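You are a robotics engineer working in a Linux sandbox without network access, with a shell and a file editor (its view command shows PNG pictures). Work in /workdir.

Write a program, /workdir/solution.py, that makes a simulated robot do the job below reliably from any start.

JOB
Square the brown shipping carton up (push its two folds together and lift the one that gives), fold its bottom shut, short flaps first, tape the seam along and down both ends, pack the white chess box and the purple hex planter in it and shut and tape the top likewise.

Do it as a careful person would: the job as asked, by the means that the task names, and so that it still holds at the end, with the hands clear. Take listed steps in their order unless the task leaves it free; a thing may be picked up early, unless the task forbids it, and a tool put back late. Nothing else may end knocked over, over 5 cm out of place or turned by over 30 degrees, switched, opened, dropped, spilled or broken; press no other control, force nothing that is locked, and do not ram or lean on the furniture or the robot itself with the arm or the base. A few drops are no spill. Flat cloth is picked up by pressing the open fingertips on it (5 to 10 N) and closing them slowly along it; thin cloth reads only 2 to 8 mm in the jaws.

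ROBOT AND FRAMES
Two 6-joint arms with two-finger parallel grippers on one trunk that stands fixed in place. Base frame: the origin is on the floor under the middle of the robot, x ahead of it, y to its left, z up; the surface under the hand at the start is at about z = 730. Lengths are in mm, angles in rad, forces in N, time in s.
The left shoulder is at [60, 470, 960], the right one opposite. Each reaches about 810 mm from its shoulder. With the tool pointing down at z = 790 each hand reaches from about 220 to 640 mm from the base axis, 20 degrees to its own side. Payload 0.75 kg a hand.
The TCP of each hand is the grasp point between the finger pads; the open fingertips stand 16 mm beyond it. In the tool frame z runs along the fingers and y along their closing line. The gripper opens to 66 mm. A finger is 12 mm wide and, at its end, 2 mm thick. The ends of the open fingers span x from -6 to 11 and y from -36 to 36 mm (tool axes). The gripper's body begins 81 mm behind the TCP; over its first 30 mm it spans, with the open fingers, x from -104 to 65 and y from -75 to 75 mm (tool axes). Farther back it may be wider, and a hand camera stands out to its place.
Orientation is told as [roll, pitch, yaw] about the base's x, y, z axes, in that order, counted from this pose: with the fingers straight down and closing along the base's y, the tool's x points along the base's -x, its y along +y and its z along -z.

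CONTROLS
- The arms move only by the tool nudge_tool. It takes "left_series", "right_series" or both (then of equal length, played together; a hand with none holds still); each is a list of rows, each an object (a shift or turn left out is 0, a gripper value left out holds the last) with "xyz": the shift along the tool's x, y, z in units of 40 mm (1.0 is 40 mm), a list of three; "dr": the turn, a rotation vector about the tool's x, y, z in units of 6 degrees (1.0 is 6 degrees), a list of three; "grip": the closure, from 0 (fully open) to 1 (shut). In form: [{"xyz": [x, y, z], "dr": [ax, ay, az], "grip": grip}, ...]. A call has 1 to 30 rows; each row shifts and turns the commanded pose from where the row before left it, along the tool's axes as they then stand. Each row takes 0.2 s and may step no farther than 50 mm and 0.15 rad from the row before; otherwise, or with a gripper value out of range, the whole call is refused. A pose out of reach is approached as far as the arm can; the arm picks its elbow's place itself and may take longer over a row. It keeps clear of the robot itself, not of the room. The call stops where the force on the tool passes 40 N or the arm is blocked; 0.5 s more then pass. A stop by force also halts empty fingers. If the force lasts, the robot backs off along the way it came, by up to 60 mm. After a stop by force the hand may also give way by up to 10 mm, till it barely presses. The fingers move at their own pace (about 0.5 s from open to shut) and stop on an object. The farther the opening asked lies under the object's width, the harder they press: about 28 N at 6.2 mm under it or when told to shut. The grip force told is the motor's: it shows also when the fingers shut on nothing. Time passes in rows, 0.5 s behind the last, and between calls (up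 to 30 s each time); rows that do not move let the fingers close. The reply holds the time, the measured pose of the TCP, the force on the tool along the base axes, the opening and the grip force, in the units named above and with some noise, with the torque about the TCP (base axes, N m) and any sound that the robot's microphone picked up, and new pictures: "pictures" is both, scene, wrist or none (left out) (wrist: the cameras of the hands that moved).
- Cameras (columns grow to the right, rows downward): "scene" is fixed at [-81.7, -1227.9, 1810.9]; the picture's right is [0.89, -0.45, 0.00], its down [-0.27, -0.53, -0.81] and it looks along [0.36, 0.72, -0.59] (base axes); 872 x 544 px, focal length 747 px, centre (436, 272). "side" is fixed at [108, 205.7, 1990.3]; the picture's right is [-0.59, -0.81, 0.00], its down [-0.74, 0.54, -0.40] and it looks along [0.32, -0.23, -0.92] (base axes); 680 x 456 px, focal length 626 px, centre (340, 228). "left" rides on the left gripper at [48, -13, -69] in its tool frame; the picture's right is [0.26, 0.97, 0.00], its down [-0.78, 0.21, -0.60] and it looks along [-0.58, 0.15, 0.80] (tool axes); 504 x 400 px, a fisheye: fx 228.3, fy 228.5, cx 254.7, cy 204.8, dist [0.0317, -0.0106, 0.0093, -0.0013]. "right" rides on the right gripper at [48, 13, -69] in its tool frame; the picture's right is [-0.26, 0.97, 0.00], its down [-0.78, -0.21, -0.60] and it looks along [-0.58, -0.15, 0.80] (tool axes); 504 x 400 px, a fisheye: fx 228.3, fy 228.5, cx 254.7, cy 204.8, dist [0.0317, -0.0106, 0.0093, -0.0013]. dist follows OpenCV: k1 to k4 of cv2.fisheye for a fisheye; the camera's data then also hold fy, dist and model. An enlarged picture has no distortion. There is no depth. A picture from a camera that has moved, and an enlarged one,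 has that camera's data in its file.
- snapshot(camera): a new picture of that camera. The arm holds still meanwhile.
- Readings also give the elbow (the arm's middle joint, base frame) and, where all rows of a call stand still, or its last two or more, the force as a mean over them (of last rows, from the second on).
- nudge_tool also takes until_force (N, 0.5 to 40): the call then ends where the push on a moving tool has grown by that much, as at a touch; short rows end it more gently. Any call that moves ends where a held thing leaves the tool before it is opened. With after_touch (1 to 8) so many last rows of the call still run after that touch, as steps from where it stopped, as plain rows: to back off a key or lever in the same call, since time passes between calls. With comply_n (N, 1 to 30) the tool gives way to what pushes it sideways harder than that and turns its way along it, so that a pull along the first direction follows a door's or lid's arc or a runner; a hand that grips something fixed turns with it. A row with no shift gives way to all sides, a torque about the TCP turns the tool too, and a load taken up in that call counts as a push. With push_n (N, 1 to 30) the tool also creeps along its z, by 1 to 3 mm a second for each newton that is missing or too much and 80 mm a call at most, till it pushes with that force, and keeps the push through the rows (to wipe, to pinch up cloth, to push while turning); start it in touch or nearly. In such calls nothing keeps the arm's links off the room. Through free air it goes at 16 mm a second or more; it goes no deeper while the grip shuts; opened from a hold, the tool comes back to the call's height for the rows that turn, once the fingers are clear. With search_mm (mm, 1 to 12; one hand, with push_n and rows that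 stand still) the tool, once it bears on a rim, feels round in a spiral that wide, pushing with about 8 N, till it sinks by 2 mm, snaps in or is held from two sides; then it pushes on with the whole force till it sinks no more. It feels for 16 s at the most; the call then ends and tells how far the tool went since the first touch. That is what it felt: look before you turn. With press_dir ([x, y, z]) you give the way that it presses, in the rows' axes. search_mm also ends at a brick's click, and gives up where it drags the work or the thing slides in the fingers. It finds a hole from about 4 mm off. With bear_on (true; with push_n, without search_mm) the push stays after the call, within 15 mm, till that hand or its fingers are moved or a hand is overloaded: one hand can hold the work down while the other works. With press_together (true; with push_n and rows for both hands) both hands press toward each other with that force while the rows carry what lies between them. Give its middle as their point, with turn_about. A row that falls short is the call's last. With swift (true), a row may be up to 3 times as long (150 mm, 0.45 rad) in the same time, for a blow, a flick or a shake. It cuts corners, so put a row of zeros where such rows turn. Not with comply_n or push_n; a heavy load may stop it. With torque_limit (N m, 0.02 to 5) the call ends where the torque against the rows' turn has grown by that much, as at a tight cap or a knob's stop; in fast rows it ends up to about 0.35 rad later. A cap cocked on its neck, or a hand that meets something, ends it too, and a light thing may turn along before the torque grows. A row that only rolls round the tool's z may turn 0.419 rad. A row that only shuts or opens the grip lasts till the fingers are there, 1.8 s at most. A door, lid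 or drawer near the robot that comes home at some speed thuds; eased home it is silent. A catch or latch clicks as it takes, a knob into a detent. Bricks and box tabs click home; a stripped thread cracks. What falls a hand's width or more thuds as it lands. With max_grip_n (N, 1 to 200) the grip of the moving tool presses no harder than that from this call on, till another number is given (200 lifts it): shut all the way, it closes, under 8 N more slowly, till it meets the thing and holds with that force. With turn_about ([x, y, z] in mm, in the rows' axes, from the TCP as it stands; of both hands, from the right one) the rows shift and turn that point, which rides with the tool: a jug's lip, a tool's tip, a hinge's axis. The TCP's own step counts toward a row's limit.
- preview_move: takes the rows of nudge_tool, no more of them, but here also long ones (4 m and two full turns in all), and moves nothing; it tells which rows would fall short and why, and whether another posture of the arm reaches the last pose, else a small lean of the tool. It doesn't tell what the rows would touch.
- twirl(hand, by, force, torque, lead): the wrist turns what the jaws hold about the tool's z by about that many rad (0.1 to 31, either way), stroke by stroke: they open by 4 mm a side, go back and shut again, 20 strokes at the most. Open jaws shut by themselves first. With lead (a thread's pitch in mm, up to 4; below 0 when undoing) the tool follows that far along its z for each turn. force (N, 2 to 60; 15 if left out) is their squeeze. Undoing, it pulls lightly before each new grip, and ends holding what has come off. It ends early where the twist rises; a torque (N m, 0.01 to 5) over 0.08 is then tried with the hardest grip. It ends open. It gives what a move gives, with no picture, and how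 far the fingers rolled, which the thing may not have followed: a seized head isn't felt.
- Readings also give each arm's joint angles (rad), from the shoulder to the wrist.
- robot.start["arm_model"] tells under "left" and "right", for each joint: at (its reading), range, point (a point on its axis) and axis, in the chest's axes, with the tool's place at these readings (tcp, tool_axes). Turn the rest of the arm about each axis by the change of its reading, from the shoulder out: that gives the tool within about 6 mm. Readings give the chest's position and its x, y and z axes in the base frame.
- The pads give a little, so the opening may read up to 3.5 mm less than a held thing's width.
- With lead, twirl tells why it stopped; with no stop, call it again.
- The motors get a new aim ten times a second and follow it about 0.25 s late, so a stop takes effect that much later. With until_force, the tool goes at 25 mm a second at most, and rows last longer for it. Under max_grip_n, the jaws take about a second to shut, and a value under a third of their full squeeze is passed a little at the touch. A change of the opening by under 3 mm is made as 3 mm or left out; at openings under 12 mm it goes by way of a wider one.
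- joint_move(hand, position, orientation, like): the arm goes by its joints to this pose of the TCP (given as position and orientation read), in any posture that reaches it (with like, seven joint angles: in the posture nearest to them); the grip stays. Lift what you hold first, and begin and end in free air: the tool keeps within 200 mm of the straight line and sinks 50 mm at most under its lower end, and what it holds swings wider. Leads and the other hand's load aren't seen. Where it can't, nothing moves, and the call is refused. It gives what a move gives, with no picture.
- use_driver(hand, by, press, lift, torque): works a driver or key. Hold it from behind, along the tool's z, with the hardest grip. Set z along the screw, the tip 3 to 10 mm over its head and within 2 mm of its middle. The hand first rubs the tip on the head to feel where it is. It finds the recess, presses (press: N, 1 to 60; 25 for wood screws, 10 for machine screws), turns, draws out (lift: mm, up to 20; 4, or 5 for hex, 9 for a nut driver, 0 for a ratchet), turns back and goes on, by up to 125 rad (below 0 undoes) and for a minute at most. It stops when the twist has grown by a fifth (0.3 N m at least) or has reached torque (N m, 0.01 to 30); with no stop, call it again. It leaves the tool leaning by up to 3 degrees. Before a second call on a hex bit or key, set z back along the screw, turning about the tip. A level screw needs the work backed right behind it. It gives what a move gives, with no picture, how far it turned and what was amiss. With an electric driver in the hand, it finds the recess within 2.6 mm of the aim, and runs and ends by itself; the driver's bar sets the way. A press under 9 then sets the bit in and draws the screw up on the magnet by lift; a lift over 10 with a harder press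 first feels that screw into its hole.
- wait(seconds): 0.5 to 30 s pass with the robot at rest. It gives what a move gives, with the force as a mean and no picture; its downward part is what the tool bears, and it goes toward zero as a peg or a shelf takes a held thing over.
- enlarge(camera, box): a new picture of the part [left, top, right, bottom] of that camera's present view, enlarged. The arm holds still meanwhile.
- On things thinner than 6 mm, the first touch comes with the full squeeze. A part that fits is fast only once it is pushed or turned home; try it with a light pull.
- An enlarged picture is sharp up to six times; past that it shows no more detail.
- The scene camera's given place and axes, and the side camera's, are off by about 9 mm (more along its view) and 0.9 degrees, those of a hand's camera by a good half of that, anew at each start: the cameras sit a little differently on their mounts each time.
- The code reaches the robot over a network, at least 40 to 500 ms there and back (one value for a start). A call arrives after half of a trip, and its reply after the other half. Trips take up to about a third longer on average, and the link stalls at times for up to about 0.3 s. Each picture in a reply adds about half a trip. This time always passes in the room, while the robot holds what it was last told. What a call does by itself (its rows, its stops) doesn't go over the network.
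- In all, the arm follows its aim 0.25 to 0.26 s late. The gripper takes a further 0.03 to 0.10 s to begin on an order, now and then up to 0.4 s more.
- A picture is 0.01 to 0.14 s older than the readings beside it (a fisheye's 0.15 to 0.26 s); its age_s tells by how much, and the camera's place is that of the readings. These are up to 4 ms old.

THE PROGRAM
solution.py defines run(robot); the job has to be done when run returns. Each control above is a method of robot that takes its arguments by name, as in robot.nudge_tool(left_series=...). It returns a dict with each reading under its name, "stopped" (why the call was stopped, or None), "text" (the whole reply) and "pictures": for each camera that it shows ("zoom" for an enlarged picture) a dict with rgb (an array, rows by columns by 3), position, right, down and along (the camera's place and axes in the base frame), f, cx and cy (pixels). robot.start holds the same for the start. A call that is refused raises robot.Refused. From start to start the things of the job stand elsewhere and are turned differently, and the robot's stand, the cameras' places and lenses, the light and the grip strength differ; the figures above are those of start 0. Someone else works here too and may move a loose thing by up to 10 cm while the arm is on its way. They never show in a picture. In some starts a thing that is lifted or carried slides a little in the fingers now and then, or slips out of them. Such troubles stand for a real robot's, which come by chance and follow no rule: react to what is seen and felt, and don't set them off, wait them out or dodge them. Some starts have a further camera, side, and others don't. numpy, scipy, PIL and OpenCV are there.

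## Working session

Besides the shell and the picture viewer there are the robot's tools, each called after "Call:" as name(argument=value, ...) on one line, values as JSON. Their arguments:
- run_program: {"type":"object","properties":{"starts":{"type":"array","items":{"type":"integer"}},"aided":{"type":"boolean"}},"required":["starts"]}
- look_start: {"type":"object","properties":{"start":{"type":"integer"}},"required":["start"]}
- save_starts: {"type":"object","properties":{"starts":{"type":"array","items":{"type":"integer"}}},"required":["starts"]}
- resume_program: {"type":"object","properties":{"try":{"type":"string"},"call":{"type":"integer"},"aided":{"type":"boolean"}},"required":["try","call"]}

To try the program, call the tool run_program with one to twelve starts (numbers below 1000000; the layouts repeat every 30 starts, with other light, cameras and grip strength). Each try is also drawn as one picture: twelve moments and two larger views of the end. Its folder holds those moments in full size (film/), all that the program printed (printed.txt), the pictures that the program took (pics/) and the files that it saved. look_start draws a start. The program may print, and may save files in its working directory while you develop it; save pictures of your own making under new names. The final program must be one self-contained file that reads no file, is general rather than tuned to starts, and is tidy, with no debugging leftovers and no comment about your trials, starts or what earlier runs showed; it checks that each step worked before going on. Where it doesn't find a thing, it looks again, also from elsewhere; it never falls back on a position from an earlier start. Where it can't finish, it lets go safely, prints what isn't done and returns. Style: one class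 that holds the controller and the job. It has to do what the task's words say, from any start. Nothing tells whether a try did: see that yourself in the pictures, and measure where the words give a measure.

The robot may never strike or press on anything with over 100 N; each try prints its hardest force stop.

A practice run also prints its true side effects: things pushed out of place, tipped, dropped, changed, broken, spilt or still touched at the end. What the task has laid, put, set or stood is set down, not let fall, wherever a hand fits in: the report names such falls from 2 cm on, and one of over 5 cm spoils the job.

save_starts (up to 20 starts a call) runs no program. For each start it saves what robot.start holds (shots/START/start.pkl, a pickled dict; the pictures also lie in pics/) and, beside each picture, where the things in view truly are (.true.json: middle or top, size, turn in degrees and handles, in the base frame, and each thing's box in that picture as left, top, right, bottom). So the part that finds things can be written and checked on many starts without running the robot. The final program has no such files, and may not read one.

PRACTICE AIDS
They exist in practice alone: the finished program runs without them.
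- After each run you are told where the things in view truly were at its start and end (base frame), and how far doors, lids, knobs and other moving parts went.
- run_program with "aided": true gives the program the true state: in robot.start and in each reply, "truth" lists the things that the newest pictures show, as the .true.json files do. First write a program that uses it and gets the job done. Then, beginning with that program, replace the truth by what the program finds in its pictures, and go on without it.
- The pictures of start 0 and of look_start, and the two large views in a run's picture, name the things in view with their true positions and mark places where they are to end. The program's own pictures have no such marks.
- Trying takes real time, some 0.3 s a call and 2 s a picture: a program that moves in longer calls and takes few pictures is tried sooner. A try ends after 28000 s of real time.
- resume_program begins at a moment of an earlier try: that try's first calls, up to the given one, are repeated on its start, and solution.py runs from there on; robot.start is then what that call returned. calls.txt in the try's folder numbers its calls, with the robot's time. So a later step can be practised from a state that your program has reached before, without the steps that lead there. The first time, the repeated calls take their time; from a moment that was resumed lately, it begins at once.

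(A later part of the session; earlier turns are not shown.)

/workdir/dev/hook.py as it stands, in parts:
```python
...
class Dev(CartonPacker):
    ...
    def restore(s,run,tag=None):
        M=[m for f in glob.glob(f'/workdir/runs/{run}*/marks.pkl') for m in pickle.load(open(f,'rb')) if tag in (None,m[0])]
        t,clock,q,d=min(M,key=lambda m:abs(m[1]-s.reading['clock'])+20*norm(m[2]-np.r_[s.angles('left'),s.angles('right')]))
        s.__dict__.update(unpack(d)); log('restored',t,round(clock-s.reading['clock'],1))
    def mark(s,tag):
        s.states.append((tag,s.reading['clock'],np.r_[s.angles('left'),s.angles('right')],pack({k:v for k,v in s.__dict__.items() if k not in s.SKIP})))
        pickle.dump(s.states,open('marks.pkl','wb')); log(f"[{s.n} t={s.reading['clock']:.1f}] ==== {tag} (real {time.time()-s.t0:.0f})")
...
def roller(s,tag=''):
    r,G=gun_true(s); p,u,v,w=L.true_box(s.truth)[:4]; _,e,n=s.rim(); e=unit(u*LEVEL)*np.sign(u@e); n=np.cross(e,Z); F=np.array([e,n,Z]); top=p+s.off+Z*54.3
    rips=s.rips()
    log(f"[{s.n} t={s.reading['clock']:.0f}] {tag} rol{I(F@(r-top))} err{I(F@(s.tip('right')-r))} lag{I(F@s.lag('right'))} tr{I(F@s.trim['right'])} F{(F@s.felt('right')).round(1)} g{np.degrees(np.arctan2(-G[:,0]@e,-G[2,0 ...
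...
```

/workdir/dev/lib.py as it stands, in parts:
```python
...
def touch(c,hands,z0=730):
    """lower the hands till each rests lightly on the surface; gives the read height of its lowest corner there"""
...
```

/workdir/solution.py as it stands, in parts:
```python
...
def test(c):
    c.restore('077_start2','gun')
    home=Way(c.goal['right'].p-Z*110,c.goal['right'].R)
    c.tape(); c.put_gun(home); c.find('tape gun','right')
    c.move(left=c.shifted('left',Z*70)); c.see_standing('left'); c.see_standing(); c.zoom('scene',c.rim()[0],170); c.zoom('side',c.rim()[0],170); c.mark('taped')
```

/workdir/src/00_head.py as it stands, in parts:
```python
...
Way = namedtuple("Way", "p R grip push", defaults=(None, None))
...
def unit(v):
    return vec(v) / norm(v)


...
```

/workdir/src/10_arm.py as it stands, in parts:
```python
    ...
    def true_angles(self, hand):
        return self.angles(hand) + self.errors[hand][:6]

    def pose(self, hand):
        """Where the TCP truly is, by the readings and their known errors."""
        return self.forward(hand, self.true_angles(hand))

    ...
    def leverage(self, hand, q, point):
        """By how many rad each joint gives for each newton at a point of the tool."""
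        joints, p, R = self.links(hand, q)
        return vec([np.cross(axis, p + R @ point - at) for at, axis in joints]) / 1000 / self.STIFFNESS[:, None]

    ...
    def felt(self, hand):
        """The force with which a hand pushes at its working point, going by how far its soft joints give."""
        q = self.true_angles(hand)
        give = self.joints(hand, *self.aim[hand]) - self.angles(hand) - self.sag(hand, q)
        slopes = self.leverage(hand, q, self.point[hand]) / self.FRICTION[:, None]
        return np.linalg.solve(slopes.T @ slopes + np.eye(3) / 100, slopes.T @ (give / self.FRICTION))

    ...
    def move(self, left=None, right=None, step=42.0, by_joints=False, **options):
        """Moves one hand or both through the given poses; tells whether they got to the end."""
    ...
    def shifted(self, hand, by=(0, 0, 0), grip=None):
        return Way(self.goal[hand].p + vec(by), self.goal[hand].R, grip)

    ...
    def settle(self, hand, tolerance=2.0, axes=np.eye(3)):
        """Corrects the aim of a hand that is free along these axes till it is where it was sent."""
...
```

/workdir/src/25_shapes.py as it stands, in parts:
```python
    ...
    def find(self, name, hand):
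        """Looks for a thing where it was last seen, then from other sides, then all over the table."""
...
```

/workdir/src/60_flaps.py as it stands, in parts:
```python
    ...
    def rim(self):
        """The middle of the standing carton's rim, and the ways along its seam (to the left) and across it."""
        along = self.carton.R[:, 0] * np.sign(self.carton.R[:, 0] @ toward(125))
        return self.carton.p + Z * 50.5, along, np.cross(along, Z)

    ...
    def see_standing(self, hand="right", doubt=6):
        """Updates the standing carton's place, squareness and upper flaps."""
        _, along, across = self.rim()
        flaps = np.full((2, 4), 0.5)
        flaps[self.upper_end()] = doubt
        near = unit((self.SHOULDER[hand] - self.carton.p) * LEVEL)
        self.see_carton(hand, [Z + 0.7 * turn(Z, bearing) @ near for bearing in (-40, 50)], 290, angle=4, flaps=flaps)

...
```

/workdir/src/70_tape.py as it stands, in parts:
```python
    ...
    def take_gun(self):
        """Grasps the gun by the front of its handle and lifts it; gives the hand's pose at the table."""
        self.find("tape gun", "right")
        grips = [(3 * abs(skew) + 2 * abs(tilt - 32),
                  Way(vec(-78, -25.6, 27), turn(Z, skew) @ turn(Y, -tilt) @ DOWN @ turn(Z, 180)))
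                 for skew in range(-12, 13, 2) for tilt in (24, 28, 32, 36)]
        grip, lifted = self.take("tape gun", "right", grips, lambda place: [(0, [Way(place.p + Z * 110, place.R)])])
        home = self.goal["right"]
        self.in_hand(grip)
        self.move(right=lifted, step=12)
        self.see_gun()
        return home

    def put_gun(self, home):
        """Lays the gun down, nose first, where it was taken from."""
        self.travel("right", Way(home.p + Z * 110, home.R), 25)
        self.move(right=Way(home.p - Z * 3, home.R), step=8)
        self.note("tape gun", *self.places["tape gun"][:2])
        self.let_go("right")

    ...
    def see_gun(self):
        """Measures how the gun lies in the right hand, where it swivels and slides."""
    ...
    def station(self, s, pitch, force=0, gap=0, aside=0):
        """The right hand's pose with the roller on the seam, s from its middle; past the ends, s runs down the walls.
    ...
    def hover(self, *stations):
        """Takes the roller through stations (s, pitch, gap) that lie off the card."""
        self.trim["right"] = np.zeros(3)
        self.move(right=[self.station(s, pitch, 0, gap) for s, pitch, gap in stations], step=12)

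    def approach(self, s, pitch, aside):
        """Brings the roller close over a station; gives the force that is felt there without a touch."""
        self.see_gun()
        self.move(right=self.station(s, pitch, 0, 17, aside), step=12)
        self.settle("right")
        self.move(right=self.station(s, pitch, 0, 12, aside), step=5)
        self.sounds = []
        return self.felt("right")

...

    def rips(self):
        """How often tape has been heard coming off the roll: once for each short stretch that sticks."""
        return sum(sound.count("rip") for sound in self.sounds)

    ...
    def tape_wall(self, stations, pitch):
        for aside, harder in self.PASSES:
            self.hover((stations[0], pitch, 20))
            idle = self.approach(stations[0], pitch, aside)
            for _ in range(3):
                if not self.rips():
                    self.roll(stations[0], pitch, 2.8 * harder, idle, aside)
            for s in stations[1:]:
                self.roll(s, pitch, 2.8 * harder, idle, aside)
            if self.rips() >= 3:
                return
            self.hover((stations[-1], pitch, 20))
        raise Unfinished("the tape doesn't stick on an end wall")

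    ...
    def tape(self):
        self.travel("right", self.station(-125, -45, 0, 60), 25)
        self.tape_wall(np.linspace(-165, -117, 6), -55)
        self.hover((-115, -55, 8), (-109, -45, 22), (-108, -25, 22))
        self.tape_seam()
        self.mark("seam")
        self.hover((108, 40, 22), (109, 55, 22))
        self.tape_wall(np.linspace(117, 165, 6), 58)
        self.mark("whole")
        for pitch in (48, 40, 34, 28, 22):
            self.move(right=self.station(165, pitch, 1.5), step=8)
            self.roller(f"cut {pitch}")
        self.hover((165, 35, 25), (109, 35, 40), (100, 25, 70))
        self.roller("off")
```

```bash
cd /workdir && tools/l
```

```text
# 078_start2
restored gun 0.0
  gun 0.82/47 p(-79,-26,26) tilt35 err(-1,3,-6) rot(0,0,-2) lag(2,-2,-3)
[254 465] -165 rol(-123,-1,-49) err(0,2,-2) lag(2,-1,-4) tr(-2,0,1) F[ 3.3  0.7 -1.1] g-57 ax(1,-0) c(349,-120) B[97 102 84 91] R1
[255 466] -155 rol(-123,-4,-44) err(1,3,0) lag(1,-1,-2) tr(-1,0,0) F[ 3.5 -0.  -0.6] g-56 ax(0,-0) c(349,-120) B[97 102 84 91] R1
[256 467] -146 rol(-123,-2,-38) err(2,2,3) lag(1,-1,-1) tr(-1,-1,-1) F[ 3.5 -0.2 -0.6] g-56 ax(1,-0) c(349,-120) B[97 102 84 91] R2
[257 468] -136 rol(-123,-1,-30) err(2,1,4) lag(0,0,0) tr(0,-1,-1) F[ 3.5 -0.3 -0.4] g-55 ax(2,-0) c(349,-120) B[97 102 84 91] R2
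[258 470] -127 rol(-123,-3,-23) err(3,2,5) lag(-2,1,1) tr(0,-1,0) F[ 3.3 -0.3 -0.3] g-54 ax(1,-0) c(349,-120) B[97 102 84 91] R2
[259 471] -117 rol(-123,-3,-14) err(4,2,7) lag(-2,1,0) tr(1,0,0) F[ 3.5  0.  -0.6] g-54 ax(1,-0) c(349,-120) B[97 102 84 91] R3
  gun 0.73/44 p(-80,-26,25) tilt38 err(3,6,-3) rot(2,0,-2) lag(3,3,5)
[267 484] -98 rol(-92,-10,11) err(-8,2,-2) lag(3,7,5) tr(0,5,3) F[ -0.3   2.6 -11.2] g8 ax(0,2) c(349,-120) B[100 105 91 91] R1
[268 485] -87 rol(-85,-13,12) err(-8,2,-2) lag(7,9,4) tr(4,6,0) F[-0.1  2.9 -9.7] g8 ax(-1,2) c(349,-120) B[100 106 91 91] R2
[269 487] -76 rol(-72,-9,11) err(-7,0,0) lag(3,8,4) tr(6,7,-3) F[ -0.2   3.5 -10.5] g9 ax(1,1) c(349,-120) B[100 106 91 91] R2
[270 488] -65 rol(-57,-8,11) err(-8,2,0) lag(1,4,4) tr(6,7,-5) F[ -0.1   3.2 -10.6] g8 ax(-1,1) c(349,-120) B[100 106 91 91] R3
[271 490] -54 rol(-48,-8,11) err(-7,3,-1) lag(2,3,5) tr(7,7,-10) F[-0.   1.9 -9. ] g9 ax(1,1) c(349,-120) B[100 106 91 91] R4
[272 491] -43 rol(-35,-7,11) err(-7,3,-1) lag(0,2,4) tr(7,8,-13) F[-0.2  2.1 -9.6] g9 ax(0,1) c(349,-120) B[100 106 91 91] R4
[273 492] -32 rol(-24,-10,11) err(-8,8,-2) lag(1,-1,5) tr(7,7,-16) F[  0.1   2.4 -10.2] g8 ax(-1,2) c(349,-120) B[100 106 91 91] R5
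[274 494] -21 rol(-12,-10,11) err(-8,10,-1) lag(0,-3,5) tr(7,7,-18) F[  0.2   2.9 -11.2] g8 ax(-1,2) c(349,-120) B[101 107 91 91] R6
[275 495] -10 rol(-4,-8,11) err(-7,10,-2) lag(2,-4,5) tr(8,6,-23) F[ 0.3  1.5 -8.7] g9 ax(3,2) c(349,-120) B[101 108 91 91] R6
[276 497] 1 rol(8,-9,11) err(-7,14,-2) lag(1,-8,6) tr(9,3,-25) F[ 0.3  0.9 -7.2] g9 ax(-0,3) c(349,-120) B[103 111 91 92] R7
[276 496.8] ==== half (real 63)
[283 513] 12 rol(22,-9,11) err(-7,16,-3) lag(-2,-10,6) tr(8,1,-25) F[ 0.3 -0.3 -5.9] g8 ax(1,3) c(349,-120) B[104 112 91 92] R8
[284 515] 23 rol(34,-10,11) err(-8,17,-3) lag(-3,-10,6) tr(6,-1,-25) F[ 0.2 -2.  -4.7] g8 ax(-0,3) c(348,-120) B[104 112 91 92] R8
[285 516] 34 rol(43,-11,11) err(-8,17,-3) lag(0,-8,6) tr(6,-2,-25) F[ 0.2 -3.2 -2.5] g8 ax(-0,3) c(347,-122) B[104 112 91 92] R9
[286 518] 45 rol(52,-11,11) err(-8,17,-3) lag(2,-4,6) tr(7,-1,-25) F[ 0.4 -2.9 -1.8] g8 ax(-0,3) c(345,-124) B[104 112 91 92] R9
[287 519] 56 rol(67,-9,11) err(-9,15,-3) lag(-1,-3,6) tr(7,1,-25) F[ 0.2 -4.6 -0.1] g7 ax(2,3) c(344,-125) B[104 112 91 92] R10
[288 520] 67 rol(78,-11,11) err(-8,19,-2) lag(-2,-5,6) tr(6,1,-25) F[ 0.2 -3.2 -1. ] g7 ax(-1,4) c(344,-125) B[104 112 91 92] R11
[289 522] 78 rol(88,-9,11) err(-8,18,-2) lag(-1,-6,6) tr(5,1,-25) F[ 0.3 -3.4 -1.1] g7 ax(2,4) c(344,-125) B[104 112 91 92] R11
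[290 523] 83 rol(93,-9,11) err(-8,18,-2) lag(-1,-6,5) tr(5,1,-25) F[ 0.3 -3.1 -1.6] g7 ax(2,4) c(344,-125) B[104 112 91 92] R12
[291 524] 88 rol(96,-10,11) err(-7,18,-2) lag(-1,-6,6) tr(4,1,-25) F[ 0.3 -3.4 -1. ] g7 ax(1,4) c(344,-125) B[104 112 91 92] R12
[292 525.4] ==== seam (real 99)
  gun 0.36/14 p(-80,-26,25) tilt38 err(4,9,-5) rot(0,-2,-2) lag(-5,-2,-2)
[302 539] 117 rol(122,0,-7) err(-8,5,5) lag(9,-3,-4) tr(3,-6,-4) F[-1.1 -0.3 -0.4] g59 ax(1,0) c(343,-126) B[103 110 91 91] R0
[303 540] 117 rol(123,-2,-14) err(-12,5,10) lag(11,-1,-3) tr(-1,-6,-6) F[-1.4  0.5 -1.1] g57 ax(1,0) c(344,-126) B[103 110 91 91] R0
[304 542] 117 rol(123,-5,-19) err(-14,6,13) lag(13,0,0) tr(-4,-6,-6) F[-1.8  0.5 -1.2] g55 ax(1,0) c(344,-126) B[102 110 91 91] R1
[305 543] 127 rol(123,-5,-29) err(-15,6,13) lag(15,1,-1) tr(-6,-5,-7) F[-2.2  0.7 -1.4] g55 ax(1,0) c(344,-126) B[102 109 91 91] R2
[306 544] 136 rol(124,-5,-37) err(-17,6,14) lag(15,1,-3) tr(-7,-4,-9) F[-2.4  1.1 -1.8] g54 ax(1,0) c(344,-126) B[102 109 91 91] R2
[307 545] 146 rol(123,-4,-50) err(-16,5,14) lag(15,1,0) tr(-7,-4,-9) F[-2.6  1.4 -2.1] g55 ax(0,-0) c(344,-126) B[102 109 91 91] R3
[308 546] 155 rol(124,-4,-61) err(-17,6,15) lag(16,0,0) tr(-8,-3,-9) F[-2.5  0.9 -1.5] g54 ax(1,0) c(344,-126) B[102 109 91 91] R3
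[309 548] 165 rol(123,-5,-70) err(-16,7,14) lag(16,1,1) tr(-9,-3,-8) F[-2.6  1.1 -1.7] g54 ax(1,0) c(344,-126) B[102 109 91 91] R3
[309 547.6] ==== whole (real 124)
[310 549] cut 48 rol(122,-3,-72) err(-19,6,12) lag(19,-2,5) tr(-9,-3,-8) F[-1.1  0.3 -1.4] g44 ax(2,0) c(344,-126) B[102 108 91 91] R3
[311 551] cut 40 rol(128,-3,-69) err(-20,7,10) lag(15,-2,4) tr(-9,-3,-8) F[-1.8  1.1 -2.8] g36 ax(1,0) c(344,-126) B[102 108 91 91] R3
[312 552] cut 34 rol(134,-5,-64) err(-22,9,8) lag(11,-3,2) tr(-9,-3,-8) F[-2.4  1.3 -3.8] g30 ax(-1,1) c(344,-126) B[102 108 91 91] R3
[313 554] cut 28 rol(138,-6,-60) err(-21,11,6) lag(6,-4,-1) tr(-9,-3,-8) F[-2.8  2.8 -6.4] g24 ax(1,1) c(344,-126) B[102 108 91 91] R3
[314 555] cut 22 rol(143,-6,-55) err(-22,11,3) lag(3,-3,-3) tr(-9,-3,-8) F[-3.   3.9 -9.2] g17 ax(-1,1) c(344,-126) B[102 108 91 91] R3
    heard: snap t=560.9
[315 561] off rol(121,-6,78) err(-25,9,3) lag(4,-1,3) tr(0,0,0) F[-0.1  0.4 -1.5] g20 ax(2,2) c(344,-126) B[101 107 91 91] R3
  carton 0.92/321 at(342,-111,852) az-40 w88 (89,90,84,87) err(-1,0,1) 0.8 true w89 B[100 105 91 91]
  carton 0.95/307 at(342,-112,853) az-40 w89 (89,90,83,85) err(-1,-1,1) 0.8 true w89 B[100 105 91 91]
[335 609.3] ==== taped (real 179)
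[335 609.3] end (real 179)
```

```bash
cd /workdir && ls runs/078_start2/pics | tail -6; python tools/mont.py 078 zoom -c 2 -w 700
```

```text
386_zoom.json
386_zoom.png
387_side.json
387_side.png
388_zoom.json
388_zoom.png
/workdir/runs/078_start2 2 (1400, 469)
```

View /workdir/view/a.png

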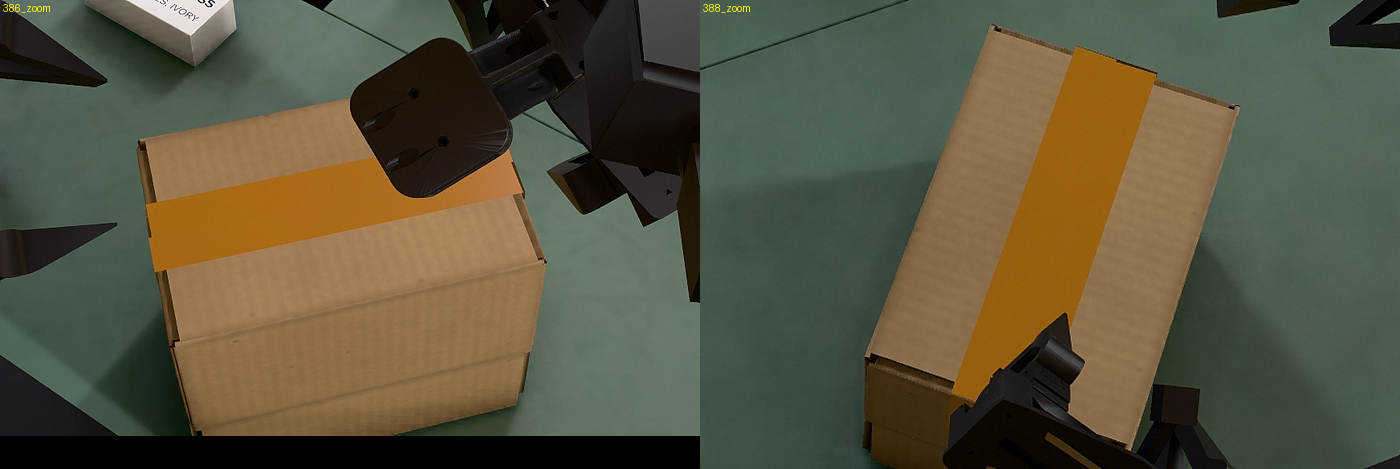

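```bash
cd /workdir
python - <<'E'
s=open('src/70_tape.py').read()
a=s.index("    def approach("); b=s.index("    def rips(")
s=s[:a]+'''    def touch_down(self, s, pitch, aside):
        """Sets the roller on a station without pressing; gives the force that is felt just before the touch."""
        self.see_gun()
        self.move(right=self.station(s, pitch, 0, 20, aside), step=12)
        self.settle("right")
        self.move(right=self.station(s, pitch, 0, 12, aside), step=5)
        self.settle("right", axes=self.rim()[2][None])
        self.sounds, idle = [], self.felt("right")
        self.move(right=self.station(s, pitch, 0, -4, aside), step=5)
        self.roller("touch")
        return idle

    def roll(self, s, pitch, force, idle, aside):
        """Rolls on to a station, and corrects track and force from there on; tells whether the roller is on the card."""
        way = self.station(s, pitch, force, -4, aside)
        if not self.move(right=way, step=5):
            return False
        inward, lag, across = unit(way.push), self.lag("right"), self.rim()[2]
        amend = lag - inward * (lag @ inward)
        if abs(s) < self.END:
            amend += across * (across @ (way.p - self.pose("right")[0] - lag))
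        else:
            slopes = self.leverage("right", self.true_angles("right"), self.point["right"]) @ inward
            amend += inward * 700 * (self.STIFFNESS @ slopes ** 2) * (force - (self.felt("right") - idle) @ inward)
        self.trim["right"] = np.clip(self.trim["right"] + 0.6 * amend, -25, 25)
        self.roller(f"{s:.0f}")
        return lag @ inward > -10

'''+s[b:]
s=s.replace("self.approach(","self.touch_down(")
s=s.replace("np.linspace(117, 165, 6)","np.linspace(117, 157, 5)")
s=s.replace('''        for pitch in (48, 40, 34, 28, 22):
            self.move(right=self.station(165, pitch, 1.5), step=8)''','''        for pitch in (52, 44, 36, 30, 24, 18):
            self.move(right=self.station(146, pitch, 2.5), step=8)''').replace("self.hover((165, 35, 25), (109, 35, 40)","self.hover((146, 35, 25), (109, 35, 40)")
open('src/70_tape.py','w').write(s)
E
cat > tests/t.py <<'E'
def test(c):
    c.restore('077_start2','gun')
    home=Way(c.goal['right'].p-Z*110,c.goal['right'].R)
    c.tape(); c.put_gun(home); c.find('tape gun','right')
    c.move(left=c.shifted('left',Z*70)); c.see_standing('left'); c.mark('taped')
E
tools/build tests/t.py
```

```text
1519 solution.py
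```

Call:
resume_program(try="077_start2", call=244, aided=true)

```text
start 2: the program ran to its end; ended at 631 s after 136 calls; force stops 0; side effects: order carton back bottom is still touched; order gun is still touched; picture: runs/079_start2/film.png
truly, at the start (base frame, mm): brown shipping carton middle [385.0, -88.0, 732.0], turned -100.0 degrees; white chess box middle [536.0, 98.0, 749.0], turned -46.0 degrees; brown shipping carton inside top [341.0, -80.0, 803.0], turned -100.0 degrees; purple hex planter middle [477.0, 228.0, 751.0], turned -63.0 degrees; brown shipping carton back wall middle [361.0, -225.0, 741.0], turned to 178.0 degrees (shut 90.0, open 0.0); brown shipping carton back bottom flap middle [276.0, -211.0, 741.0], turned to 0.0 degrees (shut 90.0, open 0.0); brown shipping carton back top flap middle [447.0, -240.0, 741.0], turned to 0.0 degrees (shut 90.0, open 0.0); brown shipping carton right bottom flap middle [274.0, -246.0, 734.0], turned to -0.0 degrees (shut 90.0, open 0.0); brown shipping carton left wall middle [391.0, -53.0, 738.0], turned to 2.0 degrees (shut 90.0, open 0.0); brown shipping carton front bottom flap middle [300.0, -73.0, 732.0], turned to 0.0 degrees (shut 90.0, open 0.0); brown shipping carton front top flap middle [470.0, -102.0, 732.0], turned to 0.0 degrees (shut 90.0, open 0.0); brown shipping carton left bottom flap middle [310.0, -39.0, 738.0], turned to 0.0 degrees (shut 90.0, open 0.0); brown shipping carton left top flap middle [472.0, -67.0, 738.0], turned to 0.0 degrees (shut 90.0, open 0.0); carton leaflet middle [779.0, -173.0, 863.0], turned -94.0 degrees
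truly, at the end (base frame, mm): brown shipping carton middle [308.0, -173.0, 852.0], turned -40.0 degrees; white chess box middle [508.0, 184.0, 749.0], turned -91.0 degrees; brown shipping carton inside top [354.0, -118.0, 896.0], turned -40.0 degrees; purple hex planter middle [293.0, 188.0, 751.0], turned -65.0 degrees; blue tape gun middle [156.0, 28.0, 966.0], turned -45.0 degrees; brown shipping carton left bottom flap middle [300.0, -72.0, 893.0], turned to 98.0 degrees (shut 90.0, open 0.0); brown shipping carton back bottom flap middle [379.0, -91.0, 901.0], turned to 91.0 degrees (shut 90.0, open 0.0); brown shipping carton back wall middle [401.0, -64.0, 851.0], turned to 90.8 degrees (shut 90.0, open 0.0); brown shipping carton left wall middle [273.0, -49.0, 851.0], turned to 89.2 degrees (shut 90.0, open 0.0); brown shipping carton front bottom flap middle [331.0, -145.0, 902.0], turned to 90.8 degrees (shut 90.0, open 0.0); brown shipping carton right bottom flap middle [410.0, -164.0, 891.0], turned to 101.3 degrees (shut 90.0, open 0.0); brown shipping carton left top flap middle [273.0, -49.0, 769.0], turned to 0.1 degrees (shut 90.0, open 0.0); brown shipping carton right wall middle [436.0, -187.0, 852.0], turned to 89.2 degrees (shut 90.0, open 0.0); brown shipping carton front top flap middle [308.0, -173.0, 765.0], turned to 0.2 degrees (shut 90.0, open 0.0); brown shipping carton right top flap middle [436.0, -187.0, 769.0], turned to 0.1 degrees (shut 90.0, open 0.0)
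truly, parts that move: brown shipping carton back wall turns from 90 (shut) to 0 (open) degrees: 178 at the start, 90.8 to 178 on the way, 90.8 at the end; brown shipping carton back bottom flap turns from 90 (shut) to 0 (open) degrees: 0 at the start, 0 to 91.4 on the way, 91 at the end; brown shipping carton back top flap turns from 90 (shut) to 0 (open) degrees: 0 at the start, 0 to 1.1 on the way, 1.1 at the end; brown shipping carton right bottom flap turns from 90 (shut) to 0 (open) degrees: -0 at the start, -0 to 108.9 on the way, 101.3 at the end; brown shipping carton left wall turns from 90 (shut) to 0 (open) degrees: 2 at the start, 2 to 89.2 on the way, 89.2 at the end; brown shipping carton front bottom flap turns from 90 (shut) to 0 (open) degrees: 0 at the start, 0 to 91 on the way, 90.8 at the end; brown shipping carton front top flap turns from 90 (shut) to 0 (open) degrees: 0 at the start, 0 to 1.1 on the way, 0.2 at the end; brown shipping carton left bottom flap turns from 90 (shut) to 0 (open) degrees: 0 at the start, 0 to 102.2 on the way, 98 at the end
```

```bash
cd /workdir && tools/l
```

```text
# 079_start2
restored gun 0.0
  gun 0.84/47 p(-79,-26,26) tilt35 err(0,3,-5) rot(0,1,-1) lag(2,-1,-3)
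[253 464] touch rol(-122,-2,-53) err(-2,3,-4) lag(7,-2,2) tr(-1,2,1) F[ 1.7  0.2 -0.6] g-57 ax(2,-0) c(349,-120) B[97 101 84 91] R0
[254 465] -165 rol(-122,-2,-55) err(0,3,-1) lag(6,-2,0) tr(-4,0,1) F[ 4.4  0.4 -0.9] g-56 ax(2,-0) c(349,-120) B[97 102 84 91] R0
[255 466] -165 rol(-122,-3,-54) err(0,3,0) lag(5,-1,-1) tr(-6,0,0) F[ 3.9  0.  -0.7] g-56 ax(2,-0) c(349,-120) B[97 102 84 91] R0
[256 467] -165 rol(-122,-2,-54) err(0,2,-1) lag(5,-1,-1) tr(-7,-1,0) F[ 3.7 -0.4 -0.3] g-56 ax(2,-0) c(349,-120) B[97 102 84 91] R0
[257 468] -155 rol(-122,-4,-51) err(2,2,4) lag(4,2,1) tr(-7,0,1) F[ 3.5 -0.3 -0.3] g-56 ax(1,-0) c(349,-120) B[97 102 84 91] R1
[258 469] -146 rol(-123,-2,-39) err(2,1,4) lag(4,0,-1) tr(-8,1,0) F[ 3.4 -0.2 -0.5] g-56 ax(1,-0) c(349,-120) B[97 102 84 91] R2
[259 471] -136 rol(-123,-2,-30) err(2,2,4) lag(4,0,0) tr(-8,1,0) F[ 3.3 -0.1 -0.6] g-56 ax(1,-0) c(349,-120) B[97 102 84 91] R2
[260 472] -127 rol(-123,-1,-20) err(2,1,4) lag(3,-1,-1) tr(-7,0,-1) F[ 3.1  0.1 -0.8] g-56 ax(1,-0) c(349,-120) B[97 102 84 91] R2
[261 473] -117 rol(-123,-1,-12) err(3,1,4) lag(3,0,0) tr(-7,0,-1) F[ 3.1  0.2 -0.9] g-56 ax(1,-0) c(349,-120) B[97 102 84 91] R3
  gun 0.69/41 p(-80,-26,25) tilt38 err(3,6,-3) rot(2,-1,-1) lag(2,4,4)
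[271 488] touch rol(-89,-4,17) err(-5,6,-2) lag(-3,-4,-5) tr(7,5,5) F[-0.1  2.5 -5.1] g9 ax(-1,1) c(349,-120) B[98 103 86 91] R0
[272 490] -98 rol(-90,-4,12) err(-7,2,-2) lag(-1,1,0) tr(6,4,5) F[  0.1   1.4 -11.9] g9 ax(1,1) c(349,-120) B[101 107 91 91] R1
[273 491] -87 rol(-78,-13,12) err(-8,4,-1) lag(0,8,0) tr(6,6,5) F[-0.1  2.3 -9.4] g9 ax(-2,2) c(349,-120) B[102 108 91 91] R2
[274 493] -76 rol(-70,-13,12) err(-6,4,-2) lag(0,8,0) tr(6,7,5) F[-0.   1.3 -8.2] g9 ax(-1,2) c(349,-120) B[102 108 91 91] R2
[275 494] -65 rol(-58,-12,11) err(-6,3,-2) lag(0,8,0) tr(6,8,5) F[ 0.2  1.7 -8. ] g9 ax(-1,2) c(349,-120) B[102 108 91 91] R3
[276 496] -54 rol(-46,-12,11) err(-6,2,-1) lag(-1,8,1) tr(5,9,5) F[ 0.2  1.2 -7.2] g9 ax(0,2) c(349,-120) B[102 108 91 91] R4
[277 497] -43 rol(-35,-11,11) err(-9,2,-1) lag(1,8,0) tr(6,10,5) F[ 0.1  0.7 -5.3] g8 ax(1,2) c(349,-120) B[102 108 91 91] R4
[278 499] -32 rol(-22,-11,11) err(-8,2,-1) lag(-1,7,0) tr(5,10,5) F[ 0.   0.6 -4.6] g8 ax(0,2) c(349,-120) B[102 108 91 91] R5
[279 500] -21 rol(-14,-11,11) err(-7,2,0) lag(1,6,0) tr(6,10,5) F[ 0.3  1.2 -6.2] g9 ax(0,2) c(349,-120) B[102 108 91 91] R6
[280 502] -10 rol(0,-8,11) err(-8,1,-1) lag(-1,4,0) tr(5,9,5) F[ 0.3 -0.2 -2.9] g8 ax(3,2) c(349,-120) B[102 108 91 91] R6
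[281 503] 1 rol(9,-6,11) err(-7,1,0) lag(0,2,0) tr(5,6,5) F[ 0.3 -1.  -1.4] g8 ax(1,2) c(349,-120) B[102 109 91 91] R7
[281 503.1] ==== half (real 73)
[286 517] 12 rol(25,-12,11) err(-8,5,-2) lag(-3,3,1) tr(3,4,5) F[ 0.2 -0.5 -1.8] g7 ax(-2,3) c(349,-119) B[102 109 91 91] R8
[287 519] 23 rol(34,-11,11) err(-8,3,-1) lag(-2,4,0) tr(1,4,5) F[ 0.2 -1.3 -2.7] g7 ax(1,2) c(349,-119) B[102 109 91 91] R8
[288 520] 34 rol(43,-13,11) err(-8,3,-1) lag(0,5,0) tr(1,4,5) F[ 0.3 -1.7 -1.6] g7 ax(-1,2) c(349,-119) B[102 109 91 91] R9
[289 522] 45 rol(55,-12,11) err(-7,2,-1) lag(-2,5,0) tr(0,4,5) F[ 0.2 -1.6 -1.7] g7 ax(1,2) c(349,-119) B[102 109 91 91] R10
[290 523] 56 rol(65,-12,12) err(-8,1,-2) lag(-1,6,0) tr(0,4,5) F[ 0.3 -1.3 -1.3] g7 ax(-0,2) c(349,-119) B[102 109 91 91] R10
[291 525] 67 rol(78,-12,12) err(-8,2,-1) lag(-2,6,0) tr(-2,4,5) F[ 0.2 -1.4 -1.3] g7 ax(-0,2) c(349,-119) B[102 109 91 91] R11
[292 526] 78 rol(87,-12,12) err(-7,1,-1) lag(-1,6,0) tr(-2,4,5) F[ 0.3 -0.7 -2.2] g7 ax(-0,2) c(349,-119) B[102 108 91 91] R11
[293 527] 83 rol(92,-13,11) err(-7,2,0) lag(-2,5,-1) tr(-4,4,5) F[ 0.2 -1.5 -2.1] g7 ax(-0,2) c(349,-119) B[102 108 91 91] R12
[294 528] 88 rol(98,-13,11) err(-10,2,-1) lag(0,5,0) tr(-3,4,5) F[ 0.3 -1.5 -1.6] g6 ax(-0,2) c(349,-119) B[102 108 91 91] R12
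[295 529.5] ==== seam (real 103)
  gun 0.47/20 p(-80,-26,26) tilt39 err(4,8,-6) rot(0,-2,-1) lag(-2,-1,-4)
[304 543] touch rol(127,-13,-20) err(-8,5,5) lag(0,2,8) tr(2,-2,-6) F[-0.3  1.  -1.2] g58 ax(-0,1) c(349,-120) B[101 107 91 91] R0
[305 544] 117 rol(123,-12,-18) err(-10,7,8) lag(6,-2,3) tr(0,-3,-5) F[-2.6  0.5 -1.3] g57 ax(1,0) c(350,-119) B[101 107 91 91] R0
[306 545] 117 rol(123,-12,-18) err(-14,6,12) lag(9,-1,-1) tr(-2,-4,-5) F[-2.5  0.7 -1.5] g56 ax(0,-0) c(350,-119) B[101 107 91 91] R0
[307 546] 117 rol(123,-12,-19) err(-15,5,14) lag(11,0,-2) tr(-4,-4,-7) F[-2.5  1.2 -1.9] g55 ax(-0,-0) c(350,-119) B[101 107 91 91] R1
[308 548] 127 rol(124,-14,-30) err(-18,7,16) lag(12,1,-4) tr(-5,-3,-9) F[-2.8  1.4 -2.1] g54 ax(0,0) c(350,-119) B[101 107 91 91] R1
[309 549] 137 rol(122,-16,-41) err(-16,8,15) lag(13,1,-1) tr(-6,-2,-10) F[-2.9  1.7 -2.4] g55 ax(1,0) c(350,-119) B[101 107 91 91] R1
[310 550] 147 rol(121,-14,-51) err(-15,7,15) lag(12,0,0) tr(-7,-2,-10) F[-2.9  1.8 -2.5] g55 ax(1,0) c(350,-119) B[101 107 91 91] R1
[311 551] 157 rol(123,-13,-62) err(-17,6,16) lag(13,-1,-1) tr(-8,-3,-10) F[-2.8  2.  -2.6] g54 ax(0,-0) c(350,-119) B[101 106 91 91] R1
  gun 0.51/20 p(-81,-26,28) tilt38 err(5,10,-5) rot(0,-1,-2) lag(-1,0,1)
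[321 563] touch rol(130,-11,-18) err(-8,5,5) lag(-3,0,5) tr(6,1,-4) F[-0.4  0.8 -1.1] g57 ax(-1,1) c(350,-119) B[100 106 91 91] R0
[322 564] 117 rol(123,-11,-14) err(-10,8,7) lag(7,-3,0) tr(3,-1,-4) F[-2.6  0.4 -1. ] g57 ax(1,1) c(351,-119) B[100 106 91 91] R0
[323 565] 117 rol(122,-11,-13) err(-12,6,10) lag(10,-2,-4) tr(-1,-2,-6) F[-2.6  1.  -1.6] g57 ax(1,-0) c(351,-119) B[100 106 91 91] R0
[324 566] 117 rol(122,-14,-18) err(-15,7,13) lag(12,-1,-2) tr(-4,-3,-8) F[-2.7  1.5 -2. ] g55 ax(1,0) c(351,-119) B[100 105 91 91] R0
[325 567] 127 rol(124,-14,-33) err(-18,8,16) lag(14,-1,-1) tr(-6,-3,-8) F[-3.2  1.  -1.7] g54 ax(1,0) c(351,-119) B[100 105 91 91] R0
[326 568] 137 rol(122,-15,-40) err(-17,8,16) lag(14,-1,-3) tr(-7,-3,-10) F[-3.1  1.4 -2.1] g54 ax(1,-0) c(351,-119) B[100 105 91 91] R0
[327 570] 147 rol(123,-14,-53) err(-17,8,15) lag(13,-1,0) tr(-8,-4,-10) F[-3.4  1.4 -2.1] g53 ax(2,-1) c(351,-119) B[100 105 91 91] R0
[328 571] 157 rol(123,-14,-63) err(-18,7,17) lag(14,0,-2) tr(-10,-3,-11) F[-3.3  2.  -2.6] g53 ax(2,-1) c(351,-119) B[100 105 91 91] R0
  gun 0.37/13 p(-81,-26,28) tilt38 err(4,24,-11) rot(1,-3,-7) lag(-2,2,0)
[340 584] touch rol(137,-4,-29) err(-17,8,15) lag(0,-3,6) tr(4,2,-5) F[-0.4  0.3 -0.9] g53 ax(1,0) c(351,-118) B[100 104 91 91] R0
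[341 585] 117 rol(124,-3,-24) err(-19,9,17) lag(16,-5,0) tr(-3,-1,-5) F[-1.9  0.3 -0.9] g54 ax(3,0) c(352,-118) B[99 104 91 91] R1
[342 587] 127 rol(124,-4,-35) err(-19,8,17) lag(15,-3,0) tr(-6,-2,-5) F[-2.8  0.8 -1.6] g54 ax(2,0) c(352,-118) B[99 104 91 91] R1
[343 588] 137 rol(122,-8,-44) err(-18,10,17) lag(17,-1,0) tr(-9,-3,-5) F[-3.1  1.1 -1.9] g54 ax(4,-1) c(352,-118) B[99 104 91 91] R2
[344 589] 147 rol(123,-9,-52) err(-20,10,19) lag(17,0,-3) tr(-11,-3,-7) F[-3.3  1.4 -2.2] g53 ax(3,-1) c(352,-118) B[99 104 91 91] R2
[345 590] 157 rol(124,-8,-63) err(-21,9,19) lag(18,-1,-3) tr(-11,-3,-9) F[-3.6  1.  -1.9] g52 ax(3,-2) c(352,-118) B[99 104 91 91] R2
  gun 0.20/10 p(-81,-26,28) tilt38 err(4,26,-11) rot(3,-3,-7) lag(-2,1,0)
[355 602] touch rol(144,-23,-30) err(-20,10,17) lag(-3,-2,5) tr(5,2,-4) F[-0.5  0.9 -1.2] g52 ax(4,-1) c(352,-118) B[99 103 91 91] R0
[356 603] 117 rol(124,-18,-23) err(-21,9,19) lag(18,-7,-3) tr(-3,-2,-5) F[-1.  -0.2 -0.5] g53 ax(5,-1) c(353,-118) B[99 103 91 91] R0
[357 604] 117 rol(123,-22,-23) err(-21,10,19) lag(18,-4,-3) tr(-9,-4,-7) F[-2.   0.5 -1.2] g53 ax(4,-1) c(353,-118) B[99 103 91 91] R0
[358 605] 117 rol(123,-26,-24) err(-21,11,19) lag(18,-1,-2) tr(-12,-4,-8) F[-2.8  1.1 -1.7] g53 ax(4,-1) c(353,-119) B[99 103 91 91] R0
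[359 606] 127 rol(124,-26,-36) err(-23,10,21) lag(20,0,-2) tr(-14,-4,-9) F[-3.3  1.2 -1.9] g51 ax(4,-2) c(353,-119) B[99 103 91 91] R0
[360 608] 137 rol(123,-27,-45) err(-22,10,20) lag(20,1,-2) tr(-14,-3,-10) F[-3.6  1.6 -2.4] g51 ax(4,-2) c(353,-119) B[99 103 91 91] R0
[361 609] 147 rol(123,-27,-57) err(-22,9,21) lag(19,2,0) tr(-15,-2,-10) F[-3.7  2.1 -2.6] g51 ax(4,-2) c(353,-119) B[99 102 91 91] R0
[362 610] 157 rol(125,-26,-68) err(-24,10,21) lag(20,1,0) tr(-15,-1,-10) F[-3.7  2.3 -2.9] g51 ax(5,-2) c(353,-119) B[99 102 91 91] R0
  gun 0.25/13 p(-81,-26,28) tilt38 err(5,28,-12) rot(4,-4,-8) lag(-2,1,1)
[372 622] touch rol(144,-21,-36) err(-23,13,19) lag(-1,1,9) tr(4,0,-7) F[-0.5  0.5 -1.1] g51 ax(5,-1) c(353,-118) B[98 102 91 91] R0
[373 623] 117 rol(124,-13,-28) err(-23,9,21) lag(21,-4,1) tr(-5,-3,-7) F[-1.5 -0.2 -0.5] g53 ax(7,-2) c(354,-118) B[98 102 91 91] R0
[374 624] 117 rol(124,-16,-27) err(-23,11,20) lag(21,-2,0) tr(-10,-4,-7) F[-2.7  0.3 -1.1] g52 ax(7,-2) c(354,-118) B[98 102 91 91] R0
[375 625] 117 rol(123,-17,-27) err(-25,11,23) lag(23,-1,-3) tr(-15,-5,-8) F[-3.   0.8 -1.6] g51 ax(7,-3) c(354,-118) B[98 102 91 91] R0
[376 626] 127 rol(125,-19,-39) err(-28,12,26) lag(25,0,-4) tr(-17,-5,-10) F[-3.6  1.3 -2.1] g50 ax(7,-3) c(354,-118) B[98 102 91 91] R0
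[377 627] 137 rol(124,-20,-49) err(-27,12,25) lag(25,1,-3) tr(-19,-4,-12) F[-3.9  1.4 -2.3] g50 ax(8,-4) c(355,-118) B[98 102 91 91] R0
[378 629] 147 rol(125,-19,-61) err(-29,12,25) lag(26,1,-1) tr(-20,-4,-13) F[-4.1  1.8 -2.7] g50 ax(8,-4) c(355,-118) B[98 102 91 91] R0
[379 630] 157 rol(125,-18,-73) err(-28,10,25) lag(25,1,1) tr(-20,-3,-12) F[-4.3  1.9 -2.6] g49 ax(8,-4) c(355,-118) B[98 101 91 91] R0
", line 1518, in test
    c.tape(); c.put_gun(home); c.find('tape gun','right')
  File "solution.py", line 1410, in tape
    self.tape_wall(np.linspace(117, 157, 5), 58)
  File "solution.py", line 1376, in tape_wall
    raise Unfinished("the tape doesn't stick on an end wall")
RuntimeError: the tape doesn't stick on an end wall
   carton 0.96/287 at(346,-113,852) az-41 w89 (90,90,86,89) err(-3,-1,1) 0.9 true w89 B[96 101 84 91] T[0 0 1 -1]
[380 631.1] end (real 212)
```

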